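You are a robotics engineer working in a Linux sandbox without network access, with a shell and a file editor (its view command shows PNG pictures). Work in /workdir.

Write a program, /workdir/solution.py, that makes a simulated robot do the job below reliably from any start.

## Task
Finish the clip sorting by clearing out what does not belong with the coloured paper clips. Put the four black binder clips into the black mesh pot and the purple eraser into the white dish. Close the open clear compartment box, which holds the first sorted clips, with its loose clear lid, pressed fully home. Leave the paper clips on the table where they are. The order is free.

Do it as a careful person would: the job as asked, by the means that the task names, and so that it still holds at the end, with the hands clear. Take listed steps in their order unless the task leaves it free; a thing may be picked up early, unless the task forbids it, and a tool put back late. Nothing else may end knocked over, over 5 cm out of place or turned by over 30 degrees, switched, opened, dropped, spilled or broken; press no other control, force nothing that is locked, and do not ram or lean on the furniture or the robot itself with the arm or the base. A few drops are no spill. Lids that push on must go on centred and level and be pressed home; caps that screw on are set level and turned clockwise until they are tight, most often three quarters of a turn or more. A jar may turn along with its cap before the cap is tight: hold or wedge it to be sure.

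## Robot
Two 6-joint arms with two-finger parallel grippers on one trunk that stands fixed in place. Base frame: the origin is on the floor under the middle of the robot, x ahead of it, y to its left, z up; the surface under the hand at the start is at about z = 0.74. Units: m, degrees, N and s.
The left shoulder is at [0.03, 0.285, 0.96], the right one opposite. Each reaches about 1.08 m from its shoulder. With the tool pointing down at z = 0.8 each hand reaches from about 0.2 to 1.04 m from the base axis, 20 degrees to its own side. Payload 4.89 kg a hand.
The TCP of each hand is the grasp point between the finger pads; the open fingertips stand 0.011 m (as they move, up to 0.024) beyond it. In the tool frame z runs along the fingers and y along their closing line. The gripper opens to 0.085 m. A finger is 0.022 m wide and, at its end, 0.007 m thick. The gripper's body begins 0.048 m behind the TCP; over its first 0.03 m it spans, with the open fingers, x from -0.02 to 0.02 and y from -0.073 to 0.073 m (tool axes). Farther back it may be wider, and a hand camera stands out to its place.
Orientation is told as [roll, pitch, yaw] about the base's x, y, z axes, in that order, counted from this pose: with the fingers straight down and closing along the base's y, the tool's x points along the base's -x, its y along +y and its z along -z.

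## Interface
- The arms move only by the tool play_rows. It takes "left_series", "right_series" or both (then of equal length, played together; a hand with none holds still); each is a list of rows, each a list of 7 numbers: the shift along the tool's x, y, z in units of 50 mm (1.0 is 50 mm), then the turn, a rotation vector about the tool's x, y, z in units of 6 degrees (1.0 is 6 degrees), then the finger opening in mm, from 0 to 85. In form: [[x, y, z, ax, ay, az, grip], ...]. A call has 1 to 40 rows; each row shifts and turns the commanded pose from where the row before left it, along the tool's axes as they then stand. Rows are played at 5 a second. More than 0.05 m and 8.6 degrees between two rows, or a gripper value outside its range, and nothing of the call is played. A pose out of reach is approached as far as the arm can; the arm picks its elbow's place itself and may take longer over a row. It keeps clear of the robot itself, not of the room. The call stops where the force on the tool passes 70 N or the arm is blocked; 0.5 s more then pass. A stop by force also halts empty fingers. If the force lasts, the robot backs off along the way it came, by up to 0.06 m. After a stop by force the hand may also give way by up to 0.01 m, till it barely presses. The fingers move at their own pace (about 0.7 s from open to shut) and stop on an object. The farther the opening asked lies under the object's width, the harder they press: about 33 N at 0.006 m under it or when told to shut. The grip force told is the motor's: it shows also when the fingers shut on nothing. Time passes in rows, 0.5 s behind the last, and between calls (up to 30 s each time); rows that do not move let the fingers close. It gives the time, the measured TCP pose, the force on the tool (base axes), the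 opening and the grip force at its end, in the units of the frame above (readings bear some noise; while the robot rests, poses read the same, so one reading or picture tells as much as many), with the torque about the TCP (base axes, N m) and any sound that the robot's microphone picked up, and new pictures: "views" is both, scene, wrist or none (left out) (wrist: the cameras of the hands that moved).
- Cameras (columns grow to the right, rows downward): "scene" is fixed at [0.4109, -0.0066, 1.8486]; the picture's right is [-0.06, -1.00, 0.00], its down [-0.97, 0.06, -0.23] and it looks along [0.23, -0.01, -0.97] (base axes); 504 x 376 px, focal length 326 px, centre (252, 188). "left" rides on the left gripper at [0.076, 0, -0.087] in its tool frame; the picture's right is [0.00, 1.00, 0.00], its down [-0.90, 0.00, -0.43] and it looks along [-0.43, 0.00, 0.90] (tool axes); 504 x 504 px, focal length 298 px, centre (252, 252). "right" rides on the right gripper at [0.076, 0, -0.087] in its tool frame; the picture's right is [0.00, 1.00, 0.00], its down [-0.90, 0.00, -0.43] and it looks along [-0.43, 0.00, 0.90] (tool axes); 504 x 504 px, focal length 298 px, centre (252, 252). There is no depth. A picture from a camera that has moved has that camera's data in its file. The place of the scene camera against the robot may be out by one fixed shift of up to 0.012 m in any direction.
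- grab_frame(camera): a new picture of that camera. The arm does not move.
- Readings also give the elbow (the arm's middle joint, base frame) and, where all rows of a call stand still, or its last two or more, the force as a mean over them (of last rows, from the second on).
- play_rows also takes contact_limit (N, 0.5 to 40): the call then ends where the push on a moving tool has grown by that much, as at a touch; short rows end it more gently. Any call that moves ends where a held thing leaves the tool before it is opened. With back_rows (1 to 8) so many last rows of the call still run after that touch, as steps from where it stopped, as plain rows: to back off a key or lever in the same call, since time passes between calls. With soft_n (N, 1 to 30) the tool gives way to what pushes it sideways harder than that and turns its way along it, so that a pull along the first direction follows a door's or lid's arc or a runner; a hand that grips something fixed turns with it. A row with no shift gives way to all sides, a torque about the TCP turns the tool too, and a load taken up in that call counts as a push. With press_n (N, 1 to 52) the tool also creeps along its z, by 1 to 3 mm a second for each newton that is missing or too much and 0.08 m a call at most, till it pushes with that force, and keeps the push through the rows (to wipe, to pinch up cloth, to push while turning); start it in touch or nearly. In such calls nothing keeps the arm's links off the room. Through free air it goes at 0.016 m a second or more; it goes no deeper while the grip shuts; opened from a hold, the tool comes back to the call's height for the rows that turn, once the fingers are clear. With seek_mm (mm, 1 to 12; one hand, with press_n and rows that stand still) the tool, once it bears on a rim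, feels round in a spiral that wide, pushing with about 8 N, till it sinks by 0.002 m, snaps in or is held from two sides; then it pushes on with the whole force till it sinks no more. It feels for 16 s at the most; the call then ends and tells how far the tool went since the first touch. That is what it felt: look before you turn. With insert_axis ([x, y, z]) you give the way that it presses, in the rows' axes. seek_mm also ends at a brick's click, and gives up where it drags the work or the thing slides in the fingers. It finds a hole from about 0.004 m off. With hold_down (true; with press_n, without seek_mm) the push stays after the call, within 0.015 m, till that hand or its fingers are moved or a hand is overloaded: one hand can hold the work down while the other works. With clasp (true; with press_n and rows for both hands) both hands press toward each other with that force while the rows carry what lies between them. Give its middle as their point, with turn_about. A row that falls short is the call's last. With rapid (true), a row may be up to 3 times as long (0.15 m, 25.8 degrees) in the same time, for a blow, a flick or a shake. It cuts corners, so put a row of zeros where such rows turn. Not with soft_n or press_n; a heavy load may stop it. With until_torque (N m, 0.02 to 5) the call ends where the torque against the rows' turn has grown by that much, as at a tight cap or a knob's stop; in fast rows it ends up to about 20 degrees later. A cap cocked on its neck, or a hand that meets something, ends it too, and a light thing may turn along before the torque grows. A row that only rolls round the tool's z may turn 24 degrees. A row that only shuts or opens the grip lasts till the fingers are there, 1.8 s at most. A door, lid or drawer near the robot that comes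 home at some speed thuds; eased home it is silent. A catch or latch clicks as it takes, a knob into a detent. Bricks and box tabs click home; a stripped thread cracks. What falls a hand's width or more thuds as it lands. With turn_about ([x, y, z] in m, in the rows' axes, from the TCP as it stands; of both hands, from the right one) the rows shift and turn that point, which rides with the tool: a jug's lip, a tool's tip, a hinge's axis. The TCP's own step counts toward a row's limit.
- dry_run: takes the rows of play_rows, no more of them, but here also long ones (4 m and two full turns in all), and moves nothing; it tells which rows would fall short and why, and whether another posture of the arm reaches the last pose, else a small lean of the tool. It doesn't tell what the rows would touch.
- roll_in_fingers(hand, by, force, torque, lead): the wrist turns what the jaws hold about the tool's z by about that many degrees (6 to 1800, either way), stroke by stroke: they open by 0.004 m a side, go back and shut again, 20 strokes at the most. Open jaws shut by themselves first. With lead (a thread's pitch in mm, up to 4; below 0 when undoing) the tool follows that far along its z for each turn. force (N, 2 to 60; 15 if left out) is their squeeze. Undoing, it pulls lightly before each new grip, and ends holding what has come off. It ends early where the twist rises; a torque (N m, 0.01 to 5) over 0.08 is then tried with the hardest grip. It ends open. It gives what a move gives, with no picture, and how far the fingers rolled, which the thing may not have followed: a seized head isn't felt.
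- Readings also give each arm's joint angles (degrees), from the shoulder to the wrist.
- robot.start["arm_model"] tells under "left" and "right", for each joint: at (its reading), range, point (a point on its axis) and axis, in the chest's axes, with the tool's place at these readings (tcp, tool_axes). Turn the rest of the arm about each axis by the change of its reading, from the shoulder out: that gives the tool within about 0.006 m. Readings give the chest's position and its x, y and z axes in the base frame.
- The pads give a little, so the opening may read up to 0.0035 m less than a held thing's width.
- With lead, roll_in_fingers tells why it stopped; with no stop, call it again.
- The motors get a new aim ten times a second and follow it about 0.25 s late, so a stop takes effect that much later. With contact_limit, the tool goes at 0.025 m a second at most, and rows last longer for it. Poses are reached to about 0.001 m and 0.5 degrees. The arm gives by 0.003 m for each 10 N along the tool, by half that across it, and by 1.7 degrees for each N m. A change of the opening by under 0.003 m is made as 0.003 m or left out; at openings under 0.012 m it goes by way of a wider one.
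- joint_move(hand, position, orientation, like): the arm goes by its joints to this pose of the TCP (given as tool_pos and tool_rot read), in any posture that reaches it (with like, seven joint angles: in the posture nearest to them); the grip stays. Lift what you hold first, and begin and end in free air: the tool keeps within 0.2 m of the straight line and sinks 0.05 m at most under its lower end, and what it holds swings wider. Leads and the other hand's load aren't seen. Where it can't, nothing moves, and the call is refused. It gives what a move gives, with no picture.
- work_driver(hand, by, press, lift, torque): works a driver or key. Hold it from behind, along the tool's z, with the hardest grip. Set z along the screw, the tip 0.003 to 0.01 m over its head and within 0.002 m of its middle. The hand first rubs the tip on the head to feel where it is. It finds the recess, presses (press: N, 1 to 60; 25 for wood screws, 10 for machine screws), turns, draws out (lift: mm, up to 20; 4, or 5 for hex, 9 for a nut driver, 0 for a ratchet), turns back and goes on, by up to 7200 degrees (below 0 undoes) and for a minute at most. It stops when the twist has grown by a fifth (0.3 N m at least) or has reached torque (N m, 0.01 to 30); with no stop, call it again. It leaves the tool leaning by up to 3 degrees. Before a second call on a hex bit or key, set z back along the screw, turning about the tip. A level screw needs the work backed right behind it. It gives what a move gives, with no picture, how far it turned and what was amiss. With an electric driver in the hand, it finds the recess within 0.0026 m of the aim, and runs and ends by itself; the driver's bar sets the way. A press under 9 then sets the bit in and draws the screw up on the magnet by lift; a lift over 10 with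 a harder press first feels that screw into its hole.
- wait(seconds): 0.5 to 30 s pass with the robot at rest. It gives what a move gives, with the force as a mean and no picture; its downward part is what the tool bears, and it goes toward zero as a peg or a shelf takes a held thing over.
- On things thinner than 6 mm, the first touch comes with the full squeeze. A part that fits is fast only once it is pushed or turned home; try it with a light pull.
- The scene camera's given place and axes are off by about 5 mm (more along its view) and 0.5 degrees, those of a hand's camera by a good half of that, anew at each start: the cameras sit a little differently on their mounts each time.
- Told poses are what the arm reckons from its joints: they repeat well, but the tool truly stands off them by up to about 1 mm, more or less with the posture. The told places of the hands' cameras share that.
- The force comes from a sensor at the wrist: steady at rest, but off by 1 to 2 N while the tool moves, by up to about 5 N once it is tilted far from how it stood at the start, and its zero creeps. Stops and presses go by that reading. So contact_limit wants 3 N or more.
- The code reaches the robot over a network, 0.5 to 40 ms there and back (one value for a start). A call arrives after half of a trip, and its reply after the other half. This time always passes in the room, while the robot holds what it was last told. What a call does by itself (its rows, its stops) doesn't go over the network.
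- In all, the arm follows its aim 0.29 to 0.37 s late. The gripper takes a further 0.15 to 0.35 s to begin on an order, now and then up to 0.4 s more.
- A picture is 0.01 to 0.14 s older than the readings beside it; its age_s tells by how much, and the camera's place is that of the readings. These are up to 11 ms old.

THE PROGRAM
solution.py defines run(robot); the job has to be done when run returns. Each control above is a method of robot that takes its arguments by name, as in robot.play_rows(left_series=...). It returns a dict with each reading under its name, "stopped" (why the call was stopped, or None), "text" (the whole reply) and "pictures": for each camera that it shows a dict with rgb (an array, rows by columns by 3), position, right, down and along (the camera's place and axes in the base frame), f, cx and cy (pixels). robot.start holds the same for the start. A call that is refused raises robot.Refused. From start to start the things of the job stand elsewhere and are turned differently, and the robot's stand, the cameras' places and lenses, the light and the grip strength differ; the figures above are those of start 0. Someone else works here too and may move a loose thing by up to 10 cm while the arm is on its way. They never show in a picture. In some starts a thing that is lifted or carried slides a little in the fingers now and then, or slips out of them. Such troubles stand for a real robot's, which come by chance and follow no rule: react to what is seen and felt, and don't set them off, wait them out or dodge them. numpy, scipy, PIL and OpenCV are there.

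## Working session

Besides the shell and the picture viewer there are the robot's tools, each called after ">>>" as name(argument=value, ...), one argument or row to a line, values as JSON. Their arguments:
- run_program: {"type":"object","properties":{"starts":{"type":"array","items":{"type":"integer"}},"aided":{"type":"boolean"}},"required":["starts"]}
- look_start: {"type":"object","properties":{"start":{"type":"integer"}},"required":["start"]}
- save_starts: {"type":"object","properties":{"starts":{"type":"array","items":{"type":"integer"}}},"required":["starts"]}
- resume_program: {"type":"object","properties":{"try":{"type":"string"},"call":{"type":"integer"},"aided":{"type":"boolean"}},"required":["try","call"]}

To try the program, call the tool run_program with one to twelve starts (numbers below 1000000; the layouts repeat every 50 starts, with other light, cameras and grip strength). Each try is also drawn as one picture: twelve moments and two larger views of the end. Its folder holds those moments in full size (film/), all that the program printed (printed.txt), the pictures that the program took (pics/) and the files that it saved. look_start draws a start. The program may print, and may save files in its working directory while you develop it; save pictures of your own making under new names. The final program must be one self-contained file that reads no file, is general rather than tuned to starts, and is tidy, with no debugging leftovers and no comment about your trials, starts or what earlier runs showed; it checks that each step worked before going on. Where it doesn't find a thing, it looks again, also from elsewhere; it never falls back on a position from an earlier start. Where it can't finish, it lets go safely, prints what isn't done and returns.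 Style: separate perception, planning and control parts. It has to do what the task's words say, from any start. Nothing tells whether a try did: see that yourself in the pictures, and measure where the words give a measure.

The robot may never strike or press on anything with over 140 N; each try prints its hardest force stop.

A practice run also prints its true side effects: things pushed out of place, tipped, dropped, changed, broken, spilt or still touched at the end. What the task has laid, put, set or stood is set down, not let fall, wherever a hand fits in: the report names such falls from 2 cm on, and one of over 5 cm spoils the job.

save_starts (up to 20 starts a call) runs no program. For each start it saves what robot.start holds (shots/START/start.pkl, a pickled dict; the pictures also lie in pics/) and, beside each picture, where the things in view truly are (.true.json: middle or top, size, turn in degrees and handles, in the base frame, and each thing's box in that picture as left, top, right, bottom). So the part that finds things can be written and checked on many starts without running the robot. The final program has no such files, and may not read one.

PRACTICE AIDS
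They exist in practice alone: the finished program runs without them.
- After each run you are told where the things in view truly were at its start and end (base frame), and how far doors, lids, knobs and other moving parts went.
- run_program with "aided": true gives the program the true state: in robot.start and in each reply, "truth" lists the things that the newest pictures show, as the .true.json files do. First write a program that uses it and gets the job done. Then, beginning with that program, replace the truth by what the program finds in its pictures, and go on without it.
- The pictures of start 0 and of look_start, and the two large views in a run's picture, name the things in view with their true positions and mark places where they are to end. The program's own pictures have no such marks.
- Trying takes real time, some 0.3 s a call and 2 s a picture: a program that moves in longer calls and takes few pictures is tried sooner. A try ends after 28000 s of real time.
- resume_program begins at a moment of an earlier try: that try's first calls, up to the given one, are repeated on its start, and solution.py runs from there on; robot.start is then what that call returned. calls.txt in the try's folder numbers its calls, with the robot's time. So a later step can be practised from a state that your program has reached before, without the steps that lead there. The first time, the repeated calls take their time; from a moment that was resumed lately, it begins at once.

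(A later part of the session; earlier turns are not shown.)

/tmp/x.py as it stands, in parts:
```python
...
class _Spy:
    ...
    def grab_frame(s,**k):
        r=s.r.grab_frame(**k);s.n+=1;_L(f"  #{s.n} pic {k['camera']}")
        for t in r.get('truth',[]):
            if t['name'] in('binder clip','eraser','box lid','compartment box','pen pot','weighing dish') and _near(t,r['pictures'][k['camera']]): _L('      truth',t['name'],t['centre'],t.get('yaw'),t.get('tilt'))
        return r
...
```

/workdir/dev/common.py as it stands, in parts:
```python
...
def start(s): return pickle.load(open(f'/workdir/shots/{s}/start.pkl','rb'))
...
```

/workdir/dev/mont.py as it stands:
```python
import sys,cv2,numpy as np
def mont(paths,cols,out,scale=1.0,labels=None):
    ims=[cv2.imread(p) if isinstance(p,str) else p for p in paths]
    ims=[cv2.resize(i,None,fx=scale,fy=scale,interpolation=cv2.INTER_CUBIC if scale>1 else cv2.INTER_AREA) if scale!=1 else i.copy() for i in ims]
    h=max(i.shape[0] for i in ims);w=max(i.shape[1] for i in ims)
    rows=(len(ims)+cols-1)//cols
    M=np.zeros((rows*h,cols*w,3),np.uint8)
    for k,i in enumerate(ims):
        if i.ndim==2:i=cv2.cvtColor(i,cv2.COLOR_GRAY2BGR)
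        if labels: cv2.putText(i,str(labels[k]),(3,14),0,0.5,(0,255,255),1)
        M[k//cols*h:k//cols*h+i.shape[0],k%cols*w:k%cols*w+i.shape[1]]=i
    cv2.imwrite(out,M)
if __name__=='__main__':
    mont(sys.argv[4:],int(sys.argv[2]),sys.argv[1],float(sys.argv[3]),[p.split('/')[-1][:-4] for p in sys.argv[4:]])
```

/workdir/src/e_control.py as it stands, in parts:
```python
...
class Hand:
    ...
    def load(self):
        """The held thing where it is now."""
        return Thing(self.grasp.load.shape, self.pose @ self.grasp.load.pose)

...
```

>>> resume_program(
  try="037_start48",
  call=7,
  aided=true,
)

```text
start 48: the program crashed; ended at 10 s after 1 calls; force stops 0; side effects: none; picture: runs/040_start48/film.png
truly, at the start (base frame, m): compartment box middle [0.44, 0.153, 0.75], turned -90.0 degrees; binder clip middle [0.84, -0.04, 0.748], turned -90.0 degrees; pen pot middle [0.463, -0.217, 0.789], turned 139.0 degrees; binder clip middle [0.725, 0.011, 0.748], turned -176.0 degrees; binder clip middle [0.771, 0.322, 0.748], turned -142.0 degrees; binder clip middle [0.561, 0.074, 0.748], turned 95.0 degrees; eraser middle [0.802, 0.224, 0.746], turned 6.0 degrees; weighing dish middle [0.882, -0.247, 0.752], turned 127.0 degrees; power key middle [0.668, -0.195, 0.757], slid to -0.0 (shut 0.0, open 0.002); tare key middle [0.668, -0.275, 0.757], slid to -0.0 (shut 0.0, open 0.002); counting scale middle [0.71, -0.235, 0.751], turned -90.0 degrees; pick-up magnet middle [0.7, -0.46, 0.77], turned -90.0 degrees; paper clip middle [0.453, 0.181, 0.743], turned -90.0 degrees; paper clip middle [0.427, 0.181, 0.743], turned -90.0 degrees; box lid middle [0.49, -0.01, 0.743], turned -90.0 degrees; paper clip middle [0.453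, 0.119, 0.743], turned -90.0 degrees
truly, at the end (base frame, m): compartment box middle [0.44, 0.153, 0.75], turned -90.0 degrees; binder clip middle [0.84, -0.04, 0.748], turned -90.0 degrees; pen pot middle [0.463, -0.217, 0.789], turned 139.0 degrees; binder clip middle [0.725, 0.011, 0.748], turned -176.0 degrees; binder clip middle [0.771, 0.322, 0.748], turned -142.0 degrees; binder clip middle [0.561, 0.074, 0.748], turned 95.0 degrees; eraser middle [0.802, 0.224, 0.746], turned 6.0 degrees; weighing dish middle [0.882, -0.247, 0.752], turned 127.0 degrees
truly, parts that move: power key slides from 0 (shut) to 2 (open) mm: -0 at the start, -0 to -0 on the way, -0 at the end; tare key slides from 0 (shut) to 2 (open) mm: -0 at the start, -0 to -0 on the way, -0 at the end
Traceback (most recent call last):
  File "solution.py", line 5, in run
    print(r["time_s"], [t for t in r["truth"] if "blue" in str(t)])
          ~^^^^^^^^^^
KeyError: 'time_s'
```

```bash
cd /workdir && cat > solution.py <<'E'
def run(robot):
    for i in range(14):
        r = robot.grab_frame(camera="left")
        if i in (0, 1, 4, 13):
            print(30 * i, [t for t in r["truth"] if "blue" in str(t)])
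        robot.wait(seconds=30)
    robot.grab_frame(camera="left")
E
sed -n 12,20p runs/037_start48/calls.txt
```

```text
12 15.3 s play_rows
13 15.3 s grab_frame
14 19.7 s play_rows
15 19.8 s grab_frame
16 27.2 s play_rows
17 27.2 s grab_frame
18 31.1 s play_rows
19 31.1 s grab_frame
20 37.2 s play_rows
```

>>> resume_program(
  try="037_start48",
  call=13,
  aided=true,
)

```text
start 48: the program ran to its end; ended at 443 s after 29 calls; force stops 0; side effects: none; picture: runs/041_start48/film.png
truly, at the start (base frame, m): compartment box middle [0.44, 0.153, 0.75], turned -90.0 degrees; binder clip middle [0.84, -0.04, 0.748], turned -90.0 degrees; pen pot middle [0.463, -0.217, 0.789], turned 139.0 degrees; binder clip middle [0.725, 0.011, 0.748], turned -176.0 degrees; binder clip middle [0.771, 0.322, 0.748], turned -142.0 degrees; binder clip middle [0.561, 0.074, 0.748], turned 95.0 degrees; eraser middle [0.802, 0.224, 0.746], turned 6.0 degrees; weighing dish middle [0.882, -0.247, 0.752], turned 127.0 degrees; power key middle [0.668, -0.195, 0.757], slid to -0.0 (shut 0.0, open 0.002); tare key middle [0.668, -0.275, 0.757], slid to -0.0 (shut 0.0, open 0.002); counting scale middle [0.71, -0.235, 0.751], turned -90.0 degrees; pick-up magnet middle [0.7, -0.46, 0.77], turned -90.0 degrees; paper clip middle [0.453, 0.181, 0.743], turned -90.0 degrees; paper clip middle [0.427, 0.181, 0.743], turned -90.0 degrees; box lid middle [0.49, -0.01, 0.743], turned -90.0 degrees; paper clip middle [0.453, 0.119, 0.743], turned -90.0 degrees
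truly, at the end (base frame, m): compartment box middle [0.44, 0.153, 0.75], turned -90.0 degrees; binder clip middle [0.84, -0.04, 0.748], turned -90.0 degrees; pen pot middle [0.463, -0.217, 0.789], turned 139.0 degrees; binder clip middle [0.725, 0.011, 0.748], turned -176.0 degrees; binder clip middle [0.771, 0.322, 0.748], turned -142.0 degrees; binder clip middle [0.561, 0.074, 0.748], turned 95.0 degrees; eraser middle [0.802, 0.224, 0.746], turned 6.0 degrees; weighing dish middle [0.882, -0.247, 0.752], turned 127.0 degrees; paper clip middle [0.867, 0.099, 0.745], turned -51.0 degrees; paper clip middle [0.846, 0.101, 0.744], turned -153.0 degrees; paper clip middle [0.859, 0.091, 0.745], turned -61.0 degrees; paper clip middle [0.866, 0.097, 0.745], turned 132.0 degrees; paper clip middle [0.86, 0.133, 0.744], turned -126.0 degrees; paper clip middle [0.85, 0.118, 0.743], turned -175.0 degrees; paper clip middle [0.874, 0.127, 0.744], turned 120.0 degrees; paper clip middle [0.844, 0.085, 0.743], turned -57.0 degrees
truly, parts that move: power key slides from 0 (shut) to 2 (open) mm: -0 at the start, -0 to -0 on the way, -0 at the end; tare key slides from 0 (shut) to 2 (open) mm: -0 at the start, -0 to -0 on the way, -0 at the end; blue-edged board turns from 4 (shut) to -50 (open) degrees: 0 at the start, 0 to 0 on the way, 0 at the end
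0 []
30 []
120 []
390 []
```

```bash
cd /workdir && cat > solution.py <<'E'
def run(robot):
    robot.grab_frame(camera="scene")
    robot.wait(seconds=1)
E
cat runs/037_start48/calls.txt | awk '{printf "%s %s %s; ", $1,$2,substr($4,1,4)}'; echo; python3 - <<'E'
import glob,json
for j in sorted(glob.glob('/workdir/runs/037_start48/pics/*.json')):
    d=json.load(open(j)); print(j.split('/')[-1][:-5], d['position'], d['along'])
E
```

```text
1 1.6 play; 2 4.5 play; 3 5.9 play; 4 7.8 play; 5 7.8 grab; 6 9.7 play; 7 9.7 grab; 8 12.1 play; 9 12.2 grab; 10 14.0 play; 11 14.0 grab; 12 15.3 play; 13 15.3 grab; 14 19.7 play; 15 19.8 grab; 16 27.2 play; 17 27.2 grab; 18 31.1 play; 19 31.1 grab; 20 37.2 play; 21 39.9 play; 22 40.7 play; 23 42.0 play; 24 42.0 grab; 25 43.8 play; 26 43.9 grab; 27 46.3 play; 28 46.3 grab; 29 48.2 play; 30 48.2 grab; 31 49.4 play; 32 49.5 grab; 33 53.9 play; 34 53.9 grab; 35 61.4 play; 36 61.4 grab; 37 65.3 play; 38 65.3 grab; 39 98.1 play; 40 104.1 play; 41 104.1 grab; 42 105.4 play; 43 109.2 play; 44 110.1 play; 45 112.2 play; 46 114.0 play; 47 114.0 grab; 48 117.4 play; 49 117.4 grab; 50 118.6 play; 51 122.8 play; 52 125.4 play; 53 130.1 play; 54 131.7 play; 55 133.6 play; 56 136.1 play; 57 137.9 play; 58 138.7 play; 59 143.0 play; 60 143.0 grab; 61 145.0 play; 62 148.5 play; 63 150.1 play; 64 151.9 play; 65 152.0 grab; 66 157.0 play; 67 157.0 grab; 68 158.0 play; 69 161.5 play; 70 161.5 grab; 71 163.1 play; 72 164.9 play; 73 166.8 play; 74 166.8 grab; 75 173.7 play; 76 173.7 grab; 77 175.1 play; 78 178.3 play; 79 179.8 play; 80 181.6 play; 81 181.6 grab; 82 187.0 play; 83 187.0 grab; 84 188.1 play; 85 191.5 play; 86 191.5 grab; 87 193.0 play; 88 194.8 play; 89 196.5 play; 90 196.5 grab; 91 206.2 play; 92 212.0 play; 93 212.8 play; 94 212.9 grab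; 95 214.2 play; 96 217.7 play; 97 219.7 play; 98 221.6 play; 99 221.6 grab; 100 227.5 play; 101 227.5 grab; 102 228.6 play; 103 229.4 play; 104 232.9 play; 105 232.9 grab; 106 234.6 play; 107 236.4 play; 108 238.3 play; 109 238.3 grab; 110 243.6 play; 111 252.4 play; 112 255.5 play; 113 255.5 grab; 114 256.9 play; 115 260.1 play; 116 261.8 play; 117 263.6 play; 118 263.6 grab; 119 272.4 play; 120 272.4 grab; 121 273.4 play; 122 274.2 play; 123 277.9 play; 124 277.9 grab; 125 279.5 play; 126 281.6 play; 127 283.4 play; 128 283.4 grab; 129 290.8 play; 130 297.6 play; 131 297.6 grab; 132 299.5 play; 133 303.0 play; 134 304.4 play; 135 306.2 play; 136 306.3 grab; 137 313.0 play; 138 313.0 grab; 139 314.4 play; 140 317.1 play; 141 318.3 play; 142 319.9 play; 143 322.0 play; 144 322.0 grab; 145 327.6 play; 146 329.1 play; 147 329.1 grab; 148 331.0 play; 149 331.0 grab; 150 333.9 play; 151 333.9 grab; 152 335.7 play; 153 335.8 grab; 154 337.0 play; 155 337.0 grab; 156 341.5 play; 157 341.5 grab; 158 348.9 play; 159 349.0 grab; 160 352.8 play; 161 352.8 grab; 162 356.3 play; 163 357.6 play; 164 357.7 grab; 165 359.5 play; 166 359.6 grab; 167 362.4 play; 168 362.4 grab; 169 364.3 play; 170 364.3 grab; 171 365.5 play; 172 365.6 grab; 173 370.0 play; 174 370.0 grab; 175 377.5 play; 176 377.5 grab; 177 381.4 play; 178 381.4 grab; 179 410.1 play; 
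000_left [0.4363, 0.2266, 1.212] [0.4295, 0.0005, -0.903]
000_right [0.5177, -0.2314, 1.1429] [0.4296, -0.0, -0.903]
000_scene [0.3983, -0.043, 1.8776] [0.1657, -0.0135, -0.9861]
006_left [0.3235, 0.3605, 1.3066] [0.429, 0.0007, -0.9033]
008_left [0.4838, 0.3203, 1.3065] [0.4303, -0.0019, -0.9027]
011_left [0.544, 0.1299, 1.1666] [0.4288, 0.0003, -0.9034]
013_left [0.7136, 0.1104, 1.1667] [0.4281, -0.0006, -0.9037]
015_left [0.7444, 0.111, 1.1446] [0.6441, -0.002, -0.7649]
018_left [0.7194, 0.0337, 1.1863] [0.0018, 0.433, -0.9014]
021_left [0.5265, 0.2154, 1.0666] [0.0751, -0.4224, -0.9033]
023_left [0.3538, 0.1608, 1.1657] [0.4326, -0.0011, -0.9016]
029_right [0.3234, -0.3596, 1.3064] [0.4254, -0.0028, -0.905]
032_right [0.4835, -0.32, 1.3061] [0.4273, -0.0007, -0.9042]
034_right [0.5425, -0.1299, 1.1658] [0.4314, 0.0015, -0.9022]
036_right [0.7128, -0.1101, 1.1655] [0.4303, 0.0017, -0.9026]
039_right [0.7434, -0.11, 1.1433] [0.6457, -0.0001, -0.7636]
041_right [0.719, -0.0336, 1.1861] [-0.0009, -0.4297, -0.9029]
044_right [0.5257, -0.2151, 1.0647] [0.0737, 0.4266, -0.9015]
046_right [0.3534, -0.1604, 1.1653] [0.4291, 0.0044, -0.9032]
051_left [0.4892, -0.0865, 0.891] [-0.0008, 0.4345, -0.9007]
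058_left [0.4898, -0.0865, 0.8936] [-0.0008, 0.4264, -0.9045]
061_left [0.4387, 0.0756, 0.895] [0.0077, 0.418, -0.9084]
075_left [0.4977, 0.0684, 0.8977] [0.428, 0.0437, -0.9028]
081_left [0.498, 0.0685, 0.8974] [0.4278, 0.0439, -0.9028]
083_left [0.3988, -0.1914, 0.9702] [0.3927, -0.1601, -0.9056]
087_left [0.4, -0.1901, 0.924] [0.3928, -0.16, -0.9056]
091_left [0.4, -0.1901, 0.9699] [0.3926, -0.1602, -0.9056]
094_left [0.7186, 0.1009, 0.8968] [0.0265, -0.4256, -0.9045]
099_left [0.7188, 0.102, 0.8954] [0.0282, -0.4251, -0.9047]
102_left [0.4948, -0.1392, 0.9685] [-0.1667, -0.394, -0.9039]
105_left [0.496, -0.1373, 0.9229] [-0.1668, -0.3937, -0.904]
109_left [0.4965, -0.1376, 0.9687] [-0.1698, -0.3928, -0.9038]
114_right [0.7492, -0.0406, 0.8975] [0.4327, 0.004, -0.9015]
120_right [0.7492, -0.0419, 0.8979] [0.4326, 0.0041, -0.9016]
122_right [0.3781, -0.2039, 0.9678] [0.4268, -0.0591, -0.9024]
127_right [0.3808, -0.2051, 0.9232] [0.4289, -0.0535, -0.9018]
131_right [0.3804, -0.2051, 0.9692] [0.4293, -0.0535, -0.9016]
136_left [0.8046, 0.2797, 0.9041] [-0.2188, 0.2778, -0.9354]
142_left [0.8064, 0.2796, 0.9041] [-0.2178, 0.2775, -0.9357]
145_left [0.4467, -0.283, 0.9727] [0.1099, 0.4187, -0.9015]
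149_left [0.4458, -0.2827, 0.9244] [0.1097, 0.4188, -0.9015]
153_left [0.4461, -0.2818, 0.9737] [0.1092, 0.4129, -0.9042]
157_right [0.6883, 0.2107, 0.8606] [0.765, 0.097, -0.6366]
163_right [0.6873, 0.2101, 0.8621] [0.7642, 0.1044, -0.6365]
165_right [0.7762, -0.2049, 0.8675] [0.7163, -0.2917, -0.6339]
171_right [0.7777, -0.2016, 0.8685] [0.7153, -0.29, -0.6358]
175_left [0.3232, 0.3614, 1.3063] [0.4279, -0.0008, -0.9038]
177_left [0.4835, 0.3213, 1.3057] [0.4286, 0.0008, -0.9035]
179_left [0.5731, 0.0705, 1.1663] [0.4314, 0.0025, -0.9022]
181_left [0.7429, 0.051, 1.1664] [0.4348, 0.001, -0.9005]
183_left [0.7735, 0.0519, 1.1446] [0.6479, -0.0025, -0.7617]
185_left [0.7505, -0.0254, 1.1869] [-0.0019, 0.4288, -0.9033]
188_left [0.5563, 0.156, 1.0657] [0.0754, -0.4261, -0.9015]
190_left [0.3833, 0.1016, 1.166] [0.4317, -0.0058, -0.902]
193_right [0.3238, -0.3621, 1.3049] [0.4274, 0.0044, -0.9041]
195_right [0.4836, -0.3222, 1.3055] [0.4273, 0.0053, -0.9041]
197_right [0.5726, -0.071, 1.1661] [0.432, 0.0035, -0.9019]
199_right [0.7415, -0.0511, 1.1663] [0.4347, 0.0051, -0.9006]
201_right [0.773, -0.0509, 1.1446] [0.6473, 0.0054, -0.7622]
204_right [0.7492, 0.0254, 1.1867] [-0.0012, -0.4256, -0.9049]
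206_right [0.5559, -0.1564, 1.0655] [0.0721, 0.4315, -0.8992]
208_right [0.3834, -0.103, 1.1659] [0.4299, 0.0113, -0.9028]
```

>>> resume_program(
  try="037_start48",
  call=60,
)

```text
start 48: the program ran to its end; ended at 145 s after 2 calls; force stops 0; side effects: none; picture: runs/042_start48/film.png
truly, at the start (base frame, m): compartment box middle [0.44, 0.153, 0.75], turned -90.0 degrees; binder clip middle [0.84, -0.04, 0.748], turned -90.0 degrees; pen pot middle [0.463, -0.217, 0.789], turned 139.0 degrees; binder clip middle [0.725, 0.011, 0.748], turned -176.0 degrees; binder clip middle [0.771, 0.322, 0.748], turned -142.0 degrees; binder clip middle [0.561, 0.074, 0.748], turned 95.0 degrees; eraser middle [0.802, 0.224, 0.746], turned 6.0 degrees; weighing dish middle [0.882, -0.247, 0.752], turned 127.0 degrees; power key middle [0.668, -0.195, 0.757], slid to -0.0 (shut 0.0, open 0.002); tare key middle [0.668, -0.275, 0.757], slid to -0.0 (shut 0.0, open 0.002); counting scale middle [0.71, -0.235, 0.751], turned -90.0 degrees; pick-up magnet middle [0.7, -0.46, 0.77], turned -90.0 degrees; paper clip middle [0.453, 0.181, 0.743], turned -90.0 degrees; paper clip middle [0.427, 0.181, 0.743], turned -90.0 degrees; box lid middle [0.49, -0.01, 0.743], turned -90.0 degrees; paper clip middle [0.453, 0.119, 0.743], turned -90.0 degrees
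truly, at the end (base frame, m): compartment box middle [0.445, 0.148, 0.75], turned -90.0 degrees; binder clip middle [0.84, -0.04, 0.748], turned -90.0 degrees; pen pot middle [0.463, -0.217, 0.789], turned 139.0 degrees; binder clip middle [0.725, 0.011, 0.748], turned -176.0 degrees; binder clip middle [0.771, 0.322, 0.748], turned -142.0 degrees; binder clip middle [0.561, 0.074, 0.748], turned 95.0 degrees; eraser middle [0.802, 0.224, 0.746], turned 6.0 degrees; weighing dish middle [0.882, -0.247, 0.752], turned 127.0 degrees; paper clip middle [0.459, 0.114, 0.743], turned -90.0 degrees; box lid middle [0.445, 0.145, 0.76], turned -90.0 degrees; paper clip middle [0.458, 0.176, 0.743], turned -90.0 degrees; counting scale middle [0.71, -0.235, 0.751], turned -90.0 degrees; tare key middle [0.668, -0.275, 0.757], slid to -0.0 (shut 0.0, open 0.002)
truly, parts that move: power key slides from 0 (shut) to 2 (open) mm: -0 at the start, -0 to -0 on the way, -0 at the end; tare key slides from 0 (shut) to 2 (open) mm: -0 at the start, -0 to -0 on the way, -0 at the end
```

```bash
cd /workdir && cat > solution.py <<'E'
def run(robot):
    print(robot.start["time_s"], robot.start["left_tool_pos"], robot.start["left_tool_rot"], robot.start["left_elbow"], robot.start["left_joint angles"], robot.start["left_contact_force"])
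    robot.grab_frame(camera="scene")
    p = robot.start["left_tool_pos"]
    if p[2] < 1.0:
        robot.joint_move(hand="left", position=[p[0] - 0.02, p[1] - 0.03, 1.0], orientation=robot.start["left_tool_rot"])
    robot.joint_move(hand="left", position=[0.6, 0.11, 1.15], orientation=[0, 0, 0])
    robot.joint_move(hand="left", position=[0.79, 0.11, 1.08], orientation=[0, 0, 0])
    robot.grab_frame(camera="left")
    robot.wait(seconds=1)
E
python3 - <<'E'
from PIL import Image
r='/workdir/runs/037_start48/pics/'
ims=[Image.open(r+n+'.png') for n in ('008_left','013_left','136_left')]
W=Image.new('RGB',(504*3,504))
for i,m in enumerate(ims): W.paste(m,(504*i,0))
W.save('/workdir/dev/b48.png')
E
```

```text
(no output)
```

View /workdir/dev/b48.png

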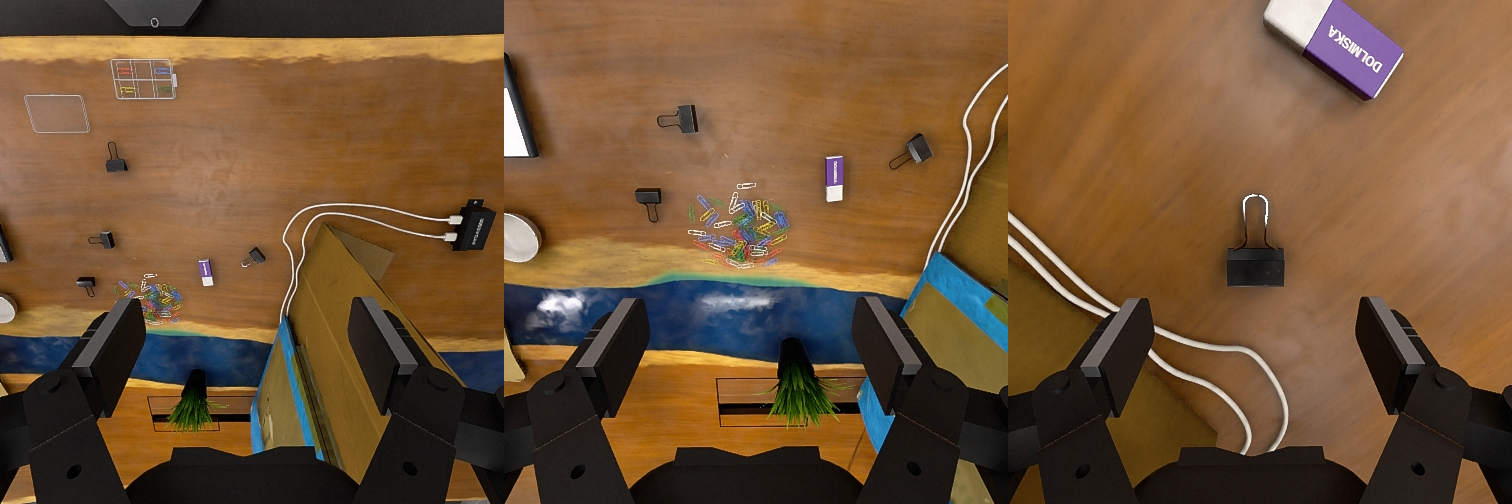

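>>> resume_program(
  try="037_start48",
  call=120,
)

```text
start 48: the program ran to its end; ended at 280 s after 6 calls; force stops 0; side effects: binder clip is still touched; picture: runs/043_start48/film.png
truly, at the start (base frame, m): compartment box middle [0.44, 0.153, 0.75], turned -90.0 degrees; binder clip middle [0.84, -0.04, 0.748], turned -90.0 degrees; pen pot middle [0.463, -0.217, 0.789], turned 139.0 degrees; binder clip middle [0.725, 0.011, 0.748], turned -176.0 degrees; binder clip middle [0.771, 0.322, 0.748], turned -142.0 degrees; binder clip middle [0.561, 0.074, 0.748], turned 95.0 degrees; eraser middle [0.802, 0.224, 0.746], turned 6.0 degrees; weighing dish middle [0.882, -0.247, 0.752], turned 127.0 degrees; power key middle [0.668, -0.195, 0.757], slid to -0.0 (shut 0.0, open 0.002); tare key middle [0.668, -0.275, 0.757], slid to -0.0 (shut 0.0, open 0.002); counting scale middle [0.71, -0.235, 0.751], turned -90.0 degrees; pick-up magnet middle [0.7, -0.46, 0.77], turned -90.0 degrees; paper clip middle [0.453, 0.181, 0.743], turned -90.0 degrees; paper clip middle [0.427, 0.181, 0.743], turned -90.0 degrees; box lid middle [0.49, -0.01, 0.743], turned -90.0 degrees; paper clip middle [0.453, 0.119, 0.743], turned -90.0 degrees
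truly, at the end (base frame, m): compartment box middle [0.445, 0.148, 0.75], turned -90.0 degrees; binder clip middle [0.466, -0.225, 0.766], turned -85.0 degrees; pen pot middle [0.465, -0.215, 0.789], turned 135.0 degrees; binder clip middle [0.452, -0.217, 0.755], turned 170.0 degrees; binder clip middle [0.778, 0.11, 1.061], turned 91.0 degrees; binder clip middle [0.464, -0.212, 0.752], turned 63.0 degrees; eraser middle [0.802, 0.224, 0.746], turned 6.0 degrees; weighing dish middle [0.882, -0.247, 0.752], turned 127.0 degrees; paper clip middle [0.812, 0.1, 0.741], turned -85.0 degrees; paper clip middle [0.846, 0.101, 0.744], turned -153.0 degrees; paper clip middle [0.844, 0.085, 0.743], turned -57.0 degrees; paper clip middle [0.85, 0.118, 0.743], turned -175.0 degrees; paper clip middle [0.845, 0.097, 0.742], turned -147.0 degrees; paper clip middle [0.845, 0.105, 0.741], turned -153.0 degrees; paper clip middle [0.835, 0.081, 0.741], turned 162.0 degrees; paper clip middle [0.847, 0.129, 0.742], turned -173.0 degrees
truly, parts that move: power key slides from 0 (shut) to 2 (open) mm: -0 at the start, -0 to -0 on the way, -0 at the end; tare key slides from 0 (shut) to 2 (open) mm: -0 at the start, -0 to -0 on the way, -0 at the end; blue-edged board turns from 4 (shut) to -50 (open) degrees: 0.2 at the start, 0.2 to 1 on the way, 1 at the end
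272.4 [0.4662, -0.2094, 0.8862] [0.1, -0.1, 74.9] [0.2439, 0.213, 1.2821] [46.9, 40.7, 0.0, 72.4, 112.9, 90.1, 121.8] [-0.7, 1.0, -0.3]
```

>>> resume_program(
  try="037_start48",
  call=110,
)

```text
start 48: the program ran to its end; ended at 249 s after 5 calls; force stops 0; side effects: none; picture: runs/044_start48/film.png
truly, at the start (base frame, m): compartment box middle [0.44, 0.153, 0.75], turned -90.0 degrees; binder clip middle [0.84, -0.04, 0.748], turned -90.0 degrees; pen pot middle [0.463, -0.217, 0.789], turned 139.0 degrees; binder clip middle [0.725, 0.011, 0.748], turned -176.0 degrees; binder clip middle [0.771, 0.322, 0.748], turned -142.0 degrees; binder clip middle [0.561, 0.074, 0.748], turned 95.0 degrees; eraser middle [0.802, 0.224, 0.746], turned 6.0 degrees; weighing dish middle [0.882, -0.247, 0.752], turned 127.0 degrees; power key middle [0.668, -0.195, 0.757], slid to -0.0 (shut 0.0, open 0.002); tare key middle [0.668, -0.275, 0.757], slid to -0.0 (shut 0.0, open 0.002); counting scale middle [0.71, -0.235, 0.751], turned -90.0 degrees; pick-up magnet middle [0.7, -0.46, 0.77], turned -90.0 degrees; paper clip middle [0.453, 0.181, 0.743], turned -90.0 degrees; paper clip middle [0.427, 0.181, 0.743], turned -90.0 degrees; box lid middle [0.49, -0.01, 0.743], turned -90.0 degrees; paper clip middle [0.453, 0.119, 0.743], turned -90.0 degrees
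truly, at the end (base frame, m): compartment box middle [0.445, 0.148, 0.75], turned -90.0 degrees; binder clip middle [0.466, -0.225, 0.766], turned -85.0 degrees; pen pot middle [0.465, -0.215, 0.789], turned 135.0 degrees; binder clip middle [0.452, -0.217, 0.755], turned 170.0 degrees; binder clip middle [0.771, 0.322, 0.748], turned -142.0 degrees; binder clip middle [0.464, -0.212, 0.752], turned 63.0 degrees; eraser middle [0.802, 0.224, 0.746], turned 6.0 degrees; weighing dish middle [0.882, -0.247, 0.752], turned 127.0 degrees; paper clip middle [0.812, 0.1, 0.741], turned -85.0 degrees; paper clip middle [0.846, 0.101, 0.744], turned -153.0 degrees; paper clip middle [0.844, 0.085, 0.743], turned -57.0 degrees; paper clip middle [0.85, 0.118, 0.743], turned -175.0 degrees; paper clip middle [0.859, 0.091, 0.745], turned -61.0 degrees; paper clip middle [0.835, 0.081, 0.741], turned 162.0 degrees; paper clip middle [0.847, 0.129, 0.742], turned -173.0 degrees; paper clip middle [0.86, 0.133, 0.744], turned -126.0 degrees
truly, parts that move: power key slides from 0 (shut) to 2 (open) mm: -0 at the start, -0 to -0 on the way, -0 at the end; tare key slides from 0 (shut) to 2 (open) mm: -0 at the start, -0 to -0 on the way, -0 at the end; blue-edged board turns from 4 (shut) to -50 (open) degrees: 0 at the start, 0 to 0 on the way, 0 at the end
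243.6 [0.3416, 0.4185, 1.2012] [0.0, -0.1, 0.0] [-0.135, 0.3079, 1.3199] [-28.2, -32.0, 0.0, 103.8, 71.8, 90.0, -28.2] [-0.5, 0.3, -0.1]
```

>>> resume_program(
  try="037_start48",
  call=113,
)

```text
start 48: the program ran to its end; ended at 263 s after 6 calls; force stops 0; side effects: none; picture: runs/045_start48/film.png
truly, at the start (base frame, m): compartment box middle [0.44, 0.153, 0.75], turned -90.0 degrees; binder clip middle [0.84, -0.04, 0.748], turned -90.0 degrees; pen pot middle [0.463, -0.217, 0.789], turned 139.0 degrees; binder clip middle [0.725, 0.011, 0.748], turned -176.0 degrees; binder clip middle [0.771, 0.322, 0.748], turned -142.0 degrees; binder clip middle [0.561, 0.074, 0.748], turned 95.0 degrees; eraser middle [0.802, 0.224, 0.746], turned 6.0 degrees; weighing dish middle [0.882, -0.247, 0.752], turned 127.0 degrees; power key middle [0.668, -0.195, 0.757], slid to -0.0 (shut 0.0, open 0.002); tare key middle [0.668, -0.275, 0.757], slid to -0.0 (shut 0.0, open 0.002); counting scale middle [0.71, -0.235, 0.751], turned -90.0 degrees; pick-up magnet middle [0.7, -0.46, 0.77], turned -90.0 degrees; paper clip middle [0.453, 0.181, 0.743], turned -90.0 degrees; paper clip middle [0.427, 0.181, 0.743], turned -90.0 degrees; box lid middle [0.49, -0.01, 0.743], turned -90.0 degrees; paper clip middle [0.453, 0.119, 0.743], turned -90.0 degrees
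truly, at the end (base frame, m): compartment box middle [0.445, 0.148, 0.75], turned -90.0 degrees; binder clip middle [0.466, -0.225, 0.766], turned -85.0 degrees; pen pot middle [0.465, -0.215, 0.789], turned 135.0 degrees; binder clip middle [0.452, -0.217, 0.755], turned 170.0 degrees; binder clip middle [0.771, 0.322, 0.748], turned -142.0 degrees; binder clip middle [0.464, -0.212, 0.752], turned 63.0 degrees; eraser middle [0.802, 0.224, 0.746], turned 6.0 degrees; weighing dish middle [0.882, -0.247, 0.752], turned 127.0 degrees; paper clip middle [0.812, 0.1, 0.741], turned -85.0 degrees; paper clip middle [0.846, 0.101, 0.744], turned -153.0 degrees; paper clip middle [0.844, 0.085, 0.743], turned -57.0 degrees; paper clip middle [0.85, 0.118, 0.743], turned -175.0 degrees; paper clip middle [0.845, 0.097, 0.742], turned -147.0 degrees; paper clip middle [0.859, 0.091, 0.745], turned -61.0 degrees; paper clip middle [0.835, 0.081, 0.741], turned 162.0 degrees; paper clip middle [0.847, 0.129, 0.742], turned -173.0 degrees
truly, parts that move: power key slides from 0 (shut) to 2 (open) mm: -0 at the start, -0 to -0 on the way, -0 at the end; tare key slides from 0 (shut) to 2 (open) mm: -0 at the start, -0 to -0 on the way, -0 at the end; blue-edged board turns from 4 (shut) to -50 (open) degrees: 0.2 at the start, 0.2 to 0.2 on the way, 0.2 at the end
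255.5 [0.7618, 0.3335, 0.8114] [0.1, 4.8, 127.9] [0.3299, 0.438, 1.2881] [-5.3, 39.5, 0.0, 88.3, 130.3, 85.9, 122.6] [-0.2, 0.7, 0.3]
```

```bash
cd /workdir && cp dev/final_v1.py solution.py && cat dev/lib.py dev/wall.py; cat dev/trace.py; ls dev runs | head -150 | tr '\n' ' '
```

```text
import sys,glob,time; sys.path.insert(0,'/workdir/dev')
from common import *
from mont import mont
exec(''.join(open(f).read() for f in sorted(glob.glob('/workdir/src/*.py')) if f.split('/')[-1][0] in 'abcd'))
CAMERA_IN_TOOL=np.array([0.076,0,-0.087])
CAM_AXES=Rotation.from_matrix(np.column_stack([[0,1,0],[-0.902,0,-0.432],[-0.432,0,0.902]])).as_matrix()
def view_of(path,opening=0.085):
    p=loadpic(path)
    R=Rotation.from_matrix(np.column_stack([p['right'],p['down'],p['along']])).as_matrix()@CAM_AXES.T
    v=View(p,Pose(p['position']-R@CAMERA_IN_TOOL,R),opening);v.path=path
    return v
def thing_of(t):
    c=np.array(t['centre']);y=np.radians(t.get('yaw',0));n=t['name']
    if n=='binder clip':
        y+=np.pi/2;return Thing(CLIP,CLIP.lying(c[:2]-0.016*np.array([np.cos(y),np.sin(y)]),y))
    sh={'eraser':ERASER,'pen pot':POT,'weighing dish':DISH,'compartment box':BOX,'box lid':LID}.get(n)
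    if sh is BOX: c=c+0.003*np.array([np.cos(y),np.sin(y),0])
    return Thing(sh,sh.lying(c[:2],y)) if sh else None
def true_things(s):
    T=[x for x in map(thing_of,truth(s%50)) if x]
    if not any(t.shape is LID for t in T): T.append(Thing(LID,LID.lying(np.array([0.54,-0.06])+offset(s%50)[:2],np.pi/2)))
    return T
def draw(v,things,k=2):
    im=cv2.resize(v.rgb[...,::-1],None,fx=k,fy=k,interpolation=cv2.INTER_CUBIC)
    for t in things:
        for c in t.shape.cues:
            uv=((v.camera.project(t.pose.apply(c.points))+0.5)*k-0.5)*8
            if c.solid: cv2.polylines(im,[cv2.convexHull(np.int32(uv))],True,(0,255,0),1,cv2.LINE_AA,3)
            else: cv2.polylines(im,list(np.int32(uv).reshape(-1,2,2)),False,(255,0,0),1,cv2.LINE_AA,3)
    return im
def zoom(v,t,r=0.07,n=400,others=(),bare=False):
    c=t.points.mean(0);uv=v.camera.project(c);h=v.camera.scale(c)*r;k=n/(2*h)
    im=cv2.warpAffine(v.rgb,np.array([[1/k,0,uv[0]-h],[0,1/k,uv[1]-h]]),(n,n),flags=cv2.INTER_CUBIC|cv2.WARP_INVERSE_MAP)[...,::-1].copy()
    for q in (() if bare else (t,*others)):
        for c in q.shape.cues:
            p=(v.camera.project(q.pose.apply(c.points))-uv+h)*k*8
            if c.solid: cv2.polylines(im,[cv2.convexHull(np.int32(p))],True,(0,255,0),1,cv2.LINE_AA,3)
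            else: cv2.polylines(im,list(np.int32(p).reshape(-1,2,2)),False,(255,0,0),1,cv2.LINE_AA,3)
    return im
def u8(a,k=255): return (np.asarray(a)*k).clip(0,255).astype(np.uint8)
from lib import *
from scipy.spatial import cKDTree
def quad(a,b,c,d):
    a,b,c,d=map(np.array,(a,b,c,d));u=np.linspace(0,1,60)[:,None,None];v=np.linspace(0,1,60)[None,:,None]
    return ((a*(1-u)+b*u)*(1-v)+(d*(1-u)+c*u)*v).reshape(-1,3)
WALL=cKDTree(np.vstack([quad((0.73,0.405,0.74),(0.96,0.365,0.74),(0.966,0.40,1.16),(0.738,0.44,1.16)),quad((0.959,0.34,0.74),(1.287,0.265,0.74),(1.29,0.30,1.155),(0.966,0.375,1.155)),quad((0.83,-0.518,0.74),(1.24,-0.518,0.74),(1.24,-0.515,1.13),(0.83,-0.515,1.13)),quad((0.83,-0.518,0.74),(0.83,-0.76,0.74),(0.83,-0.76,1.13),(0.83,-0.515,1.13))]))
def allballs(arm,pos,rot,opening=0.085):
    return np.concatenate([arm.links(pos,rot)[1],carried(hand_balls(opening),pos,rot),carried(finger_balls(opening),pos,rot)],1)
def wall_gaps(arm,pos,rot,off,opening=0.085):
    b=allballs(arm,pos,rot,opening)
    return WALL.query(b[...,:3]-off)[0]-b[...,3]
def arms_of(s):
    d=start(s%50);return [Arm(d['arm_model'][k],np.array(d['chest position'])) for k in('left','right')]
def pose_of(p,r): return Pose(np.array(p,float),Rotation.from_euler('xyz',r,degrees=True).as_matrix()@upright(0.0))


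# ---- development trace (not part of the final program)
import time as _time, pickle as _pickle, warnings as _w
_w.filterwarnings('ignore','Gimbal')
_log=open('log.txt','w') if False else None
def _L(*a):
    global _log
    if _log is None: _log=open('log.txt','w')
    print(*a,file=_log,flush=True)
def _P(p): return f"{p.pos.round(4).tolist()} {Rotation.from_matrix(p.rot).as_euler('ZYX',degrees=True).round(1).tolist()}"
def _T(t): return 'None' if t is None else f"{t.shape.name} {t.score:.2f} {_P(t.pose)}"
class _Spy:
    def __init__(s,robot): s.r=robot;s.start=robot.start;s.Refused=robot.Refused;s.n=0
    def play_rows(s,**k):
        r=s.r.play_rows(**k);s.n+=1;n='left' if 'left_series' in k else 'right'
        ex=[l for l in r['text'].split('\n') if 'heard' in l]
        _L(f"  #{s.n} t{r['time_s']} {n[0]} rows{len(k[n+'_series'])} { {a:b for a,b in k.items() if 'series' not in a} or ''} {r[n+'_tool_pos']} {r[n+'_tool_rot']} w{r[n+'_gripper_width']} F{r[n+'_contact_force']} M{r[n+'_moment']} {(r['stopped'] or '')[:90]} {ex or ''}")
        return r
    def grab_frame(s,**k):
        r=s.r.grab_frame(**k);s.n+=1;_L(f"  #{s.n} pic {k['camera']}")
        for t in r.get('truth',[]):
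            if t['name'] in('binder clip','eraser','box lid','compartment box','pen pot','weighing dish') and _near(t,r['pictures'][k['camera']]): _L('      truth',t['name'],t['centre'],t.get('yaw'),t.get('tilt'))
        return r
def _near(t,p): return np.linalg.norm(np.array(t['centre'])-p['position'])<0.24
def _wrap(name,show):
    f=globals()[name]
    def g(*a,**k):
        t=_time.process_time();r=f(*a,**k);_L(name,show(r,*a),'%.1fs'%(_time.process_time()-t));return r
    globals()[name]=g
_wrap('mount_error',lambda r,*a:r.round(4).tolist())
_wrap('find_again',lambda r,t,*a:_T(r)+(' moved %s'%((r.pose.pos-t.pose.pos)*1000).round(1) if r else ''))
_wrap('find_in_hand',lambda r,l,v:_T(Thing(r.shape,v.tool@r.pose,r.score))+' slid %s %s'%(((r.pose.pos-l.pose.pos)*1000).round(1),np.degrees(Rotation.from_matrix(r.pose.rot@l.pose.rot.T).as_rotvec()).round(1)))
_wrap('plan_pick',lambda r,arms,sp,t,*a:_T(t)+' -> '+('None' if r.grasp is None else f"side {r.grasp.arm.side} w{r.grasp.width} c{r.grasp.cost:.1f}/{r.cost:.1f} axis{r.grasp.pose.rot[:,2].round(2)} relay {r.relay_spot} slide {r.slide}"))
_wrap('lid_on_box',lambda r,*a:_T(r))
_wrap('eraser_lies_in',lambda r,*a:r)
_wrap('search',lambda r,sh,*a:sh.name+' '+str([(t.xy.round(2).tolist(),round(float(t.score),2)) for t in r]))
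_wrap('plan_path',lambda r,*a:[p.pos.round(2).tolist() for p in r])
_ts=Job.take_stock
def _ts2(s,v):
    t=_time.process_time();_ts(s,v);_L('STOCK %.0fs'%(_time.process_time()-t),*['\n    '+_T(t) for t in s.space.things],'\n    alike',[(t.xy.round(2).tolist(),round(float(t.score),2)) for t in s.lookalikes],'in dish',s.eraser_in_dish,'out',s.clips_out)
    _pickle.dump((s.space.table.room.astype(np.float16),s.space.table.bare.astype(np.float16)),open(f'map{s.surveys}.pkl','wb'))
    if s.surveys==1:_pickle.dump((s.space.table.room.astype(np.float16),s.space.table.bare,[h.mount_error for h in s.hands]),open('map.pkl','wb'))
Job.take_stock=_ts2
_rec=Job.recover
def _rec2(s,h):
    import sys
    if h is s.hands[0]: _L('SETBACK',sys.exc_info()[1])
    _rec(s,h)
Job.recover=_rec2
_run=run
def run(robot): _run(_Spy(robot))
dev: b48.png build.sh carry.py common.py droplog.py endcheck.png endcheck.py final_v1.py inhand.py job_survey.py lib.py lib0.py lidlog.sh looks.py med.py mont.py screens.py simplan.py slides.py src_backup_ctx0424 summ.py t1.py t10.py t11.py t12.py t13.py t14.py t15.py t16.py t17.py t18.py t19.py t2.py t20.py t21.py t22.py t23.py t24.py t25.py t26.py t27.py t28.py t29.py t3.py t30.py t31.py t32.py t33.py t34.py t35.py t36.py t37.py t38.py t39.py t4.py t40.py t41.py t42.py t5.py t6.py t7.py t8.py t9.py tab.py trace.py wall.py x_drop.py x_drop2.py x_lid.py x_lidonly.py x_look.py x_pot.py x_resume.py x_servo.py x_slide.py  runs: 002_start1 004_start0 005_start0 006_start0 007_start0 008_start0 008_start12 008_start3 008_start6 008_start7 008_start9 009_start0 009_start12 009_start18 009_start20 009_start26 009_start3 009_start6 009_start9 010_start0 010_start3 011_start51 011_start52 011_start54 011_start55 011_start56 011_start57 011_start58 011_start59 012_start55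 013_start55 013_start57 014_start55 014_start56 015_start58 016_start58 017_start58 018_start60 018_start61 018_start62 018_start63 018_start64 018_start65 018_start66 018_start67 018_start68 018_start69 019_start60 019_start64 020_start60 021_start70 021_start71 021_start72 021_start73 021_start74 021_start75 021_start76 021_start77 021_start78 021_start79 022_start105 022_start71 023_start105 023_start71 024_start100 024_start101 024_start102 024_start103 024_start104 024_start106 024_start107 024_start108 
```

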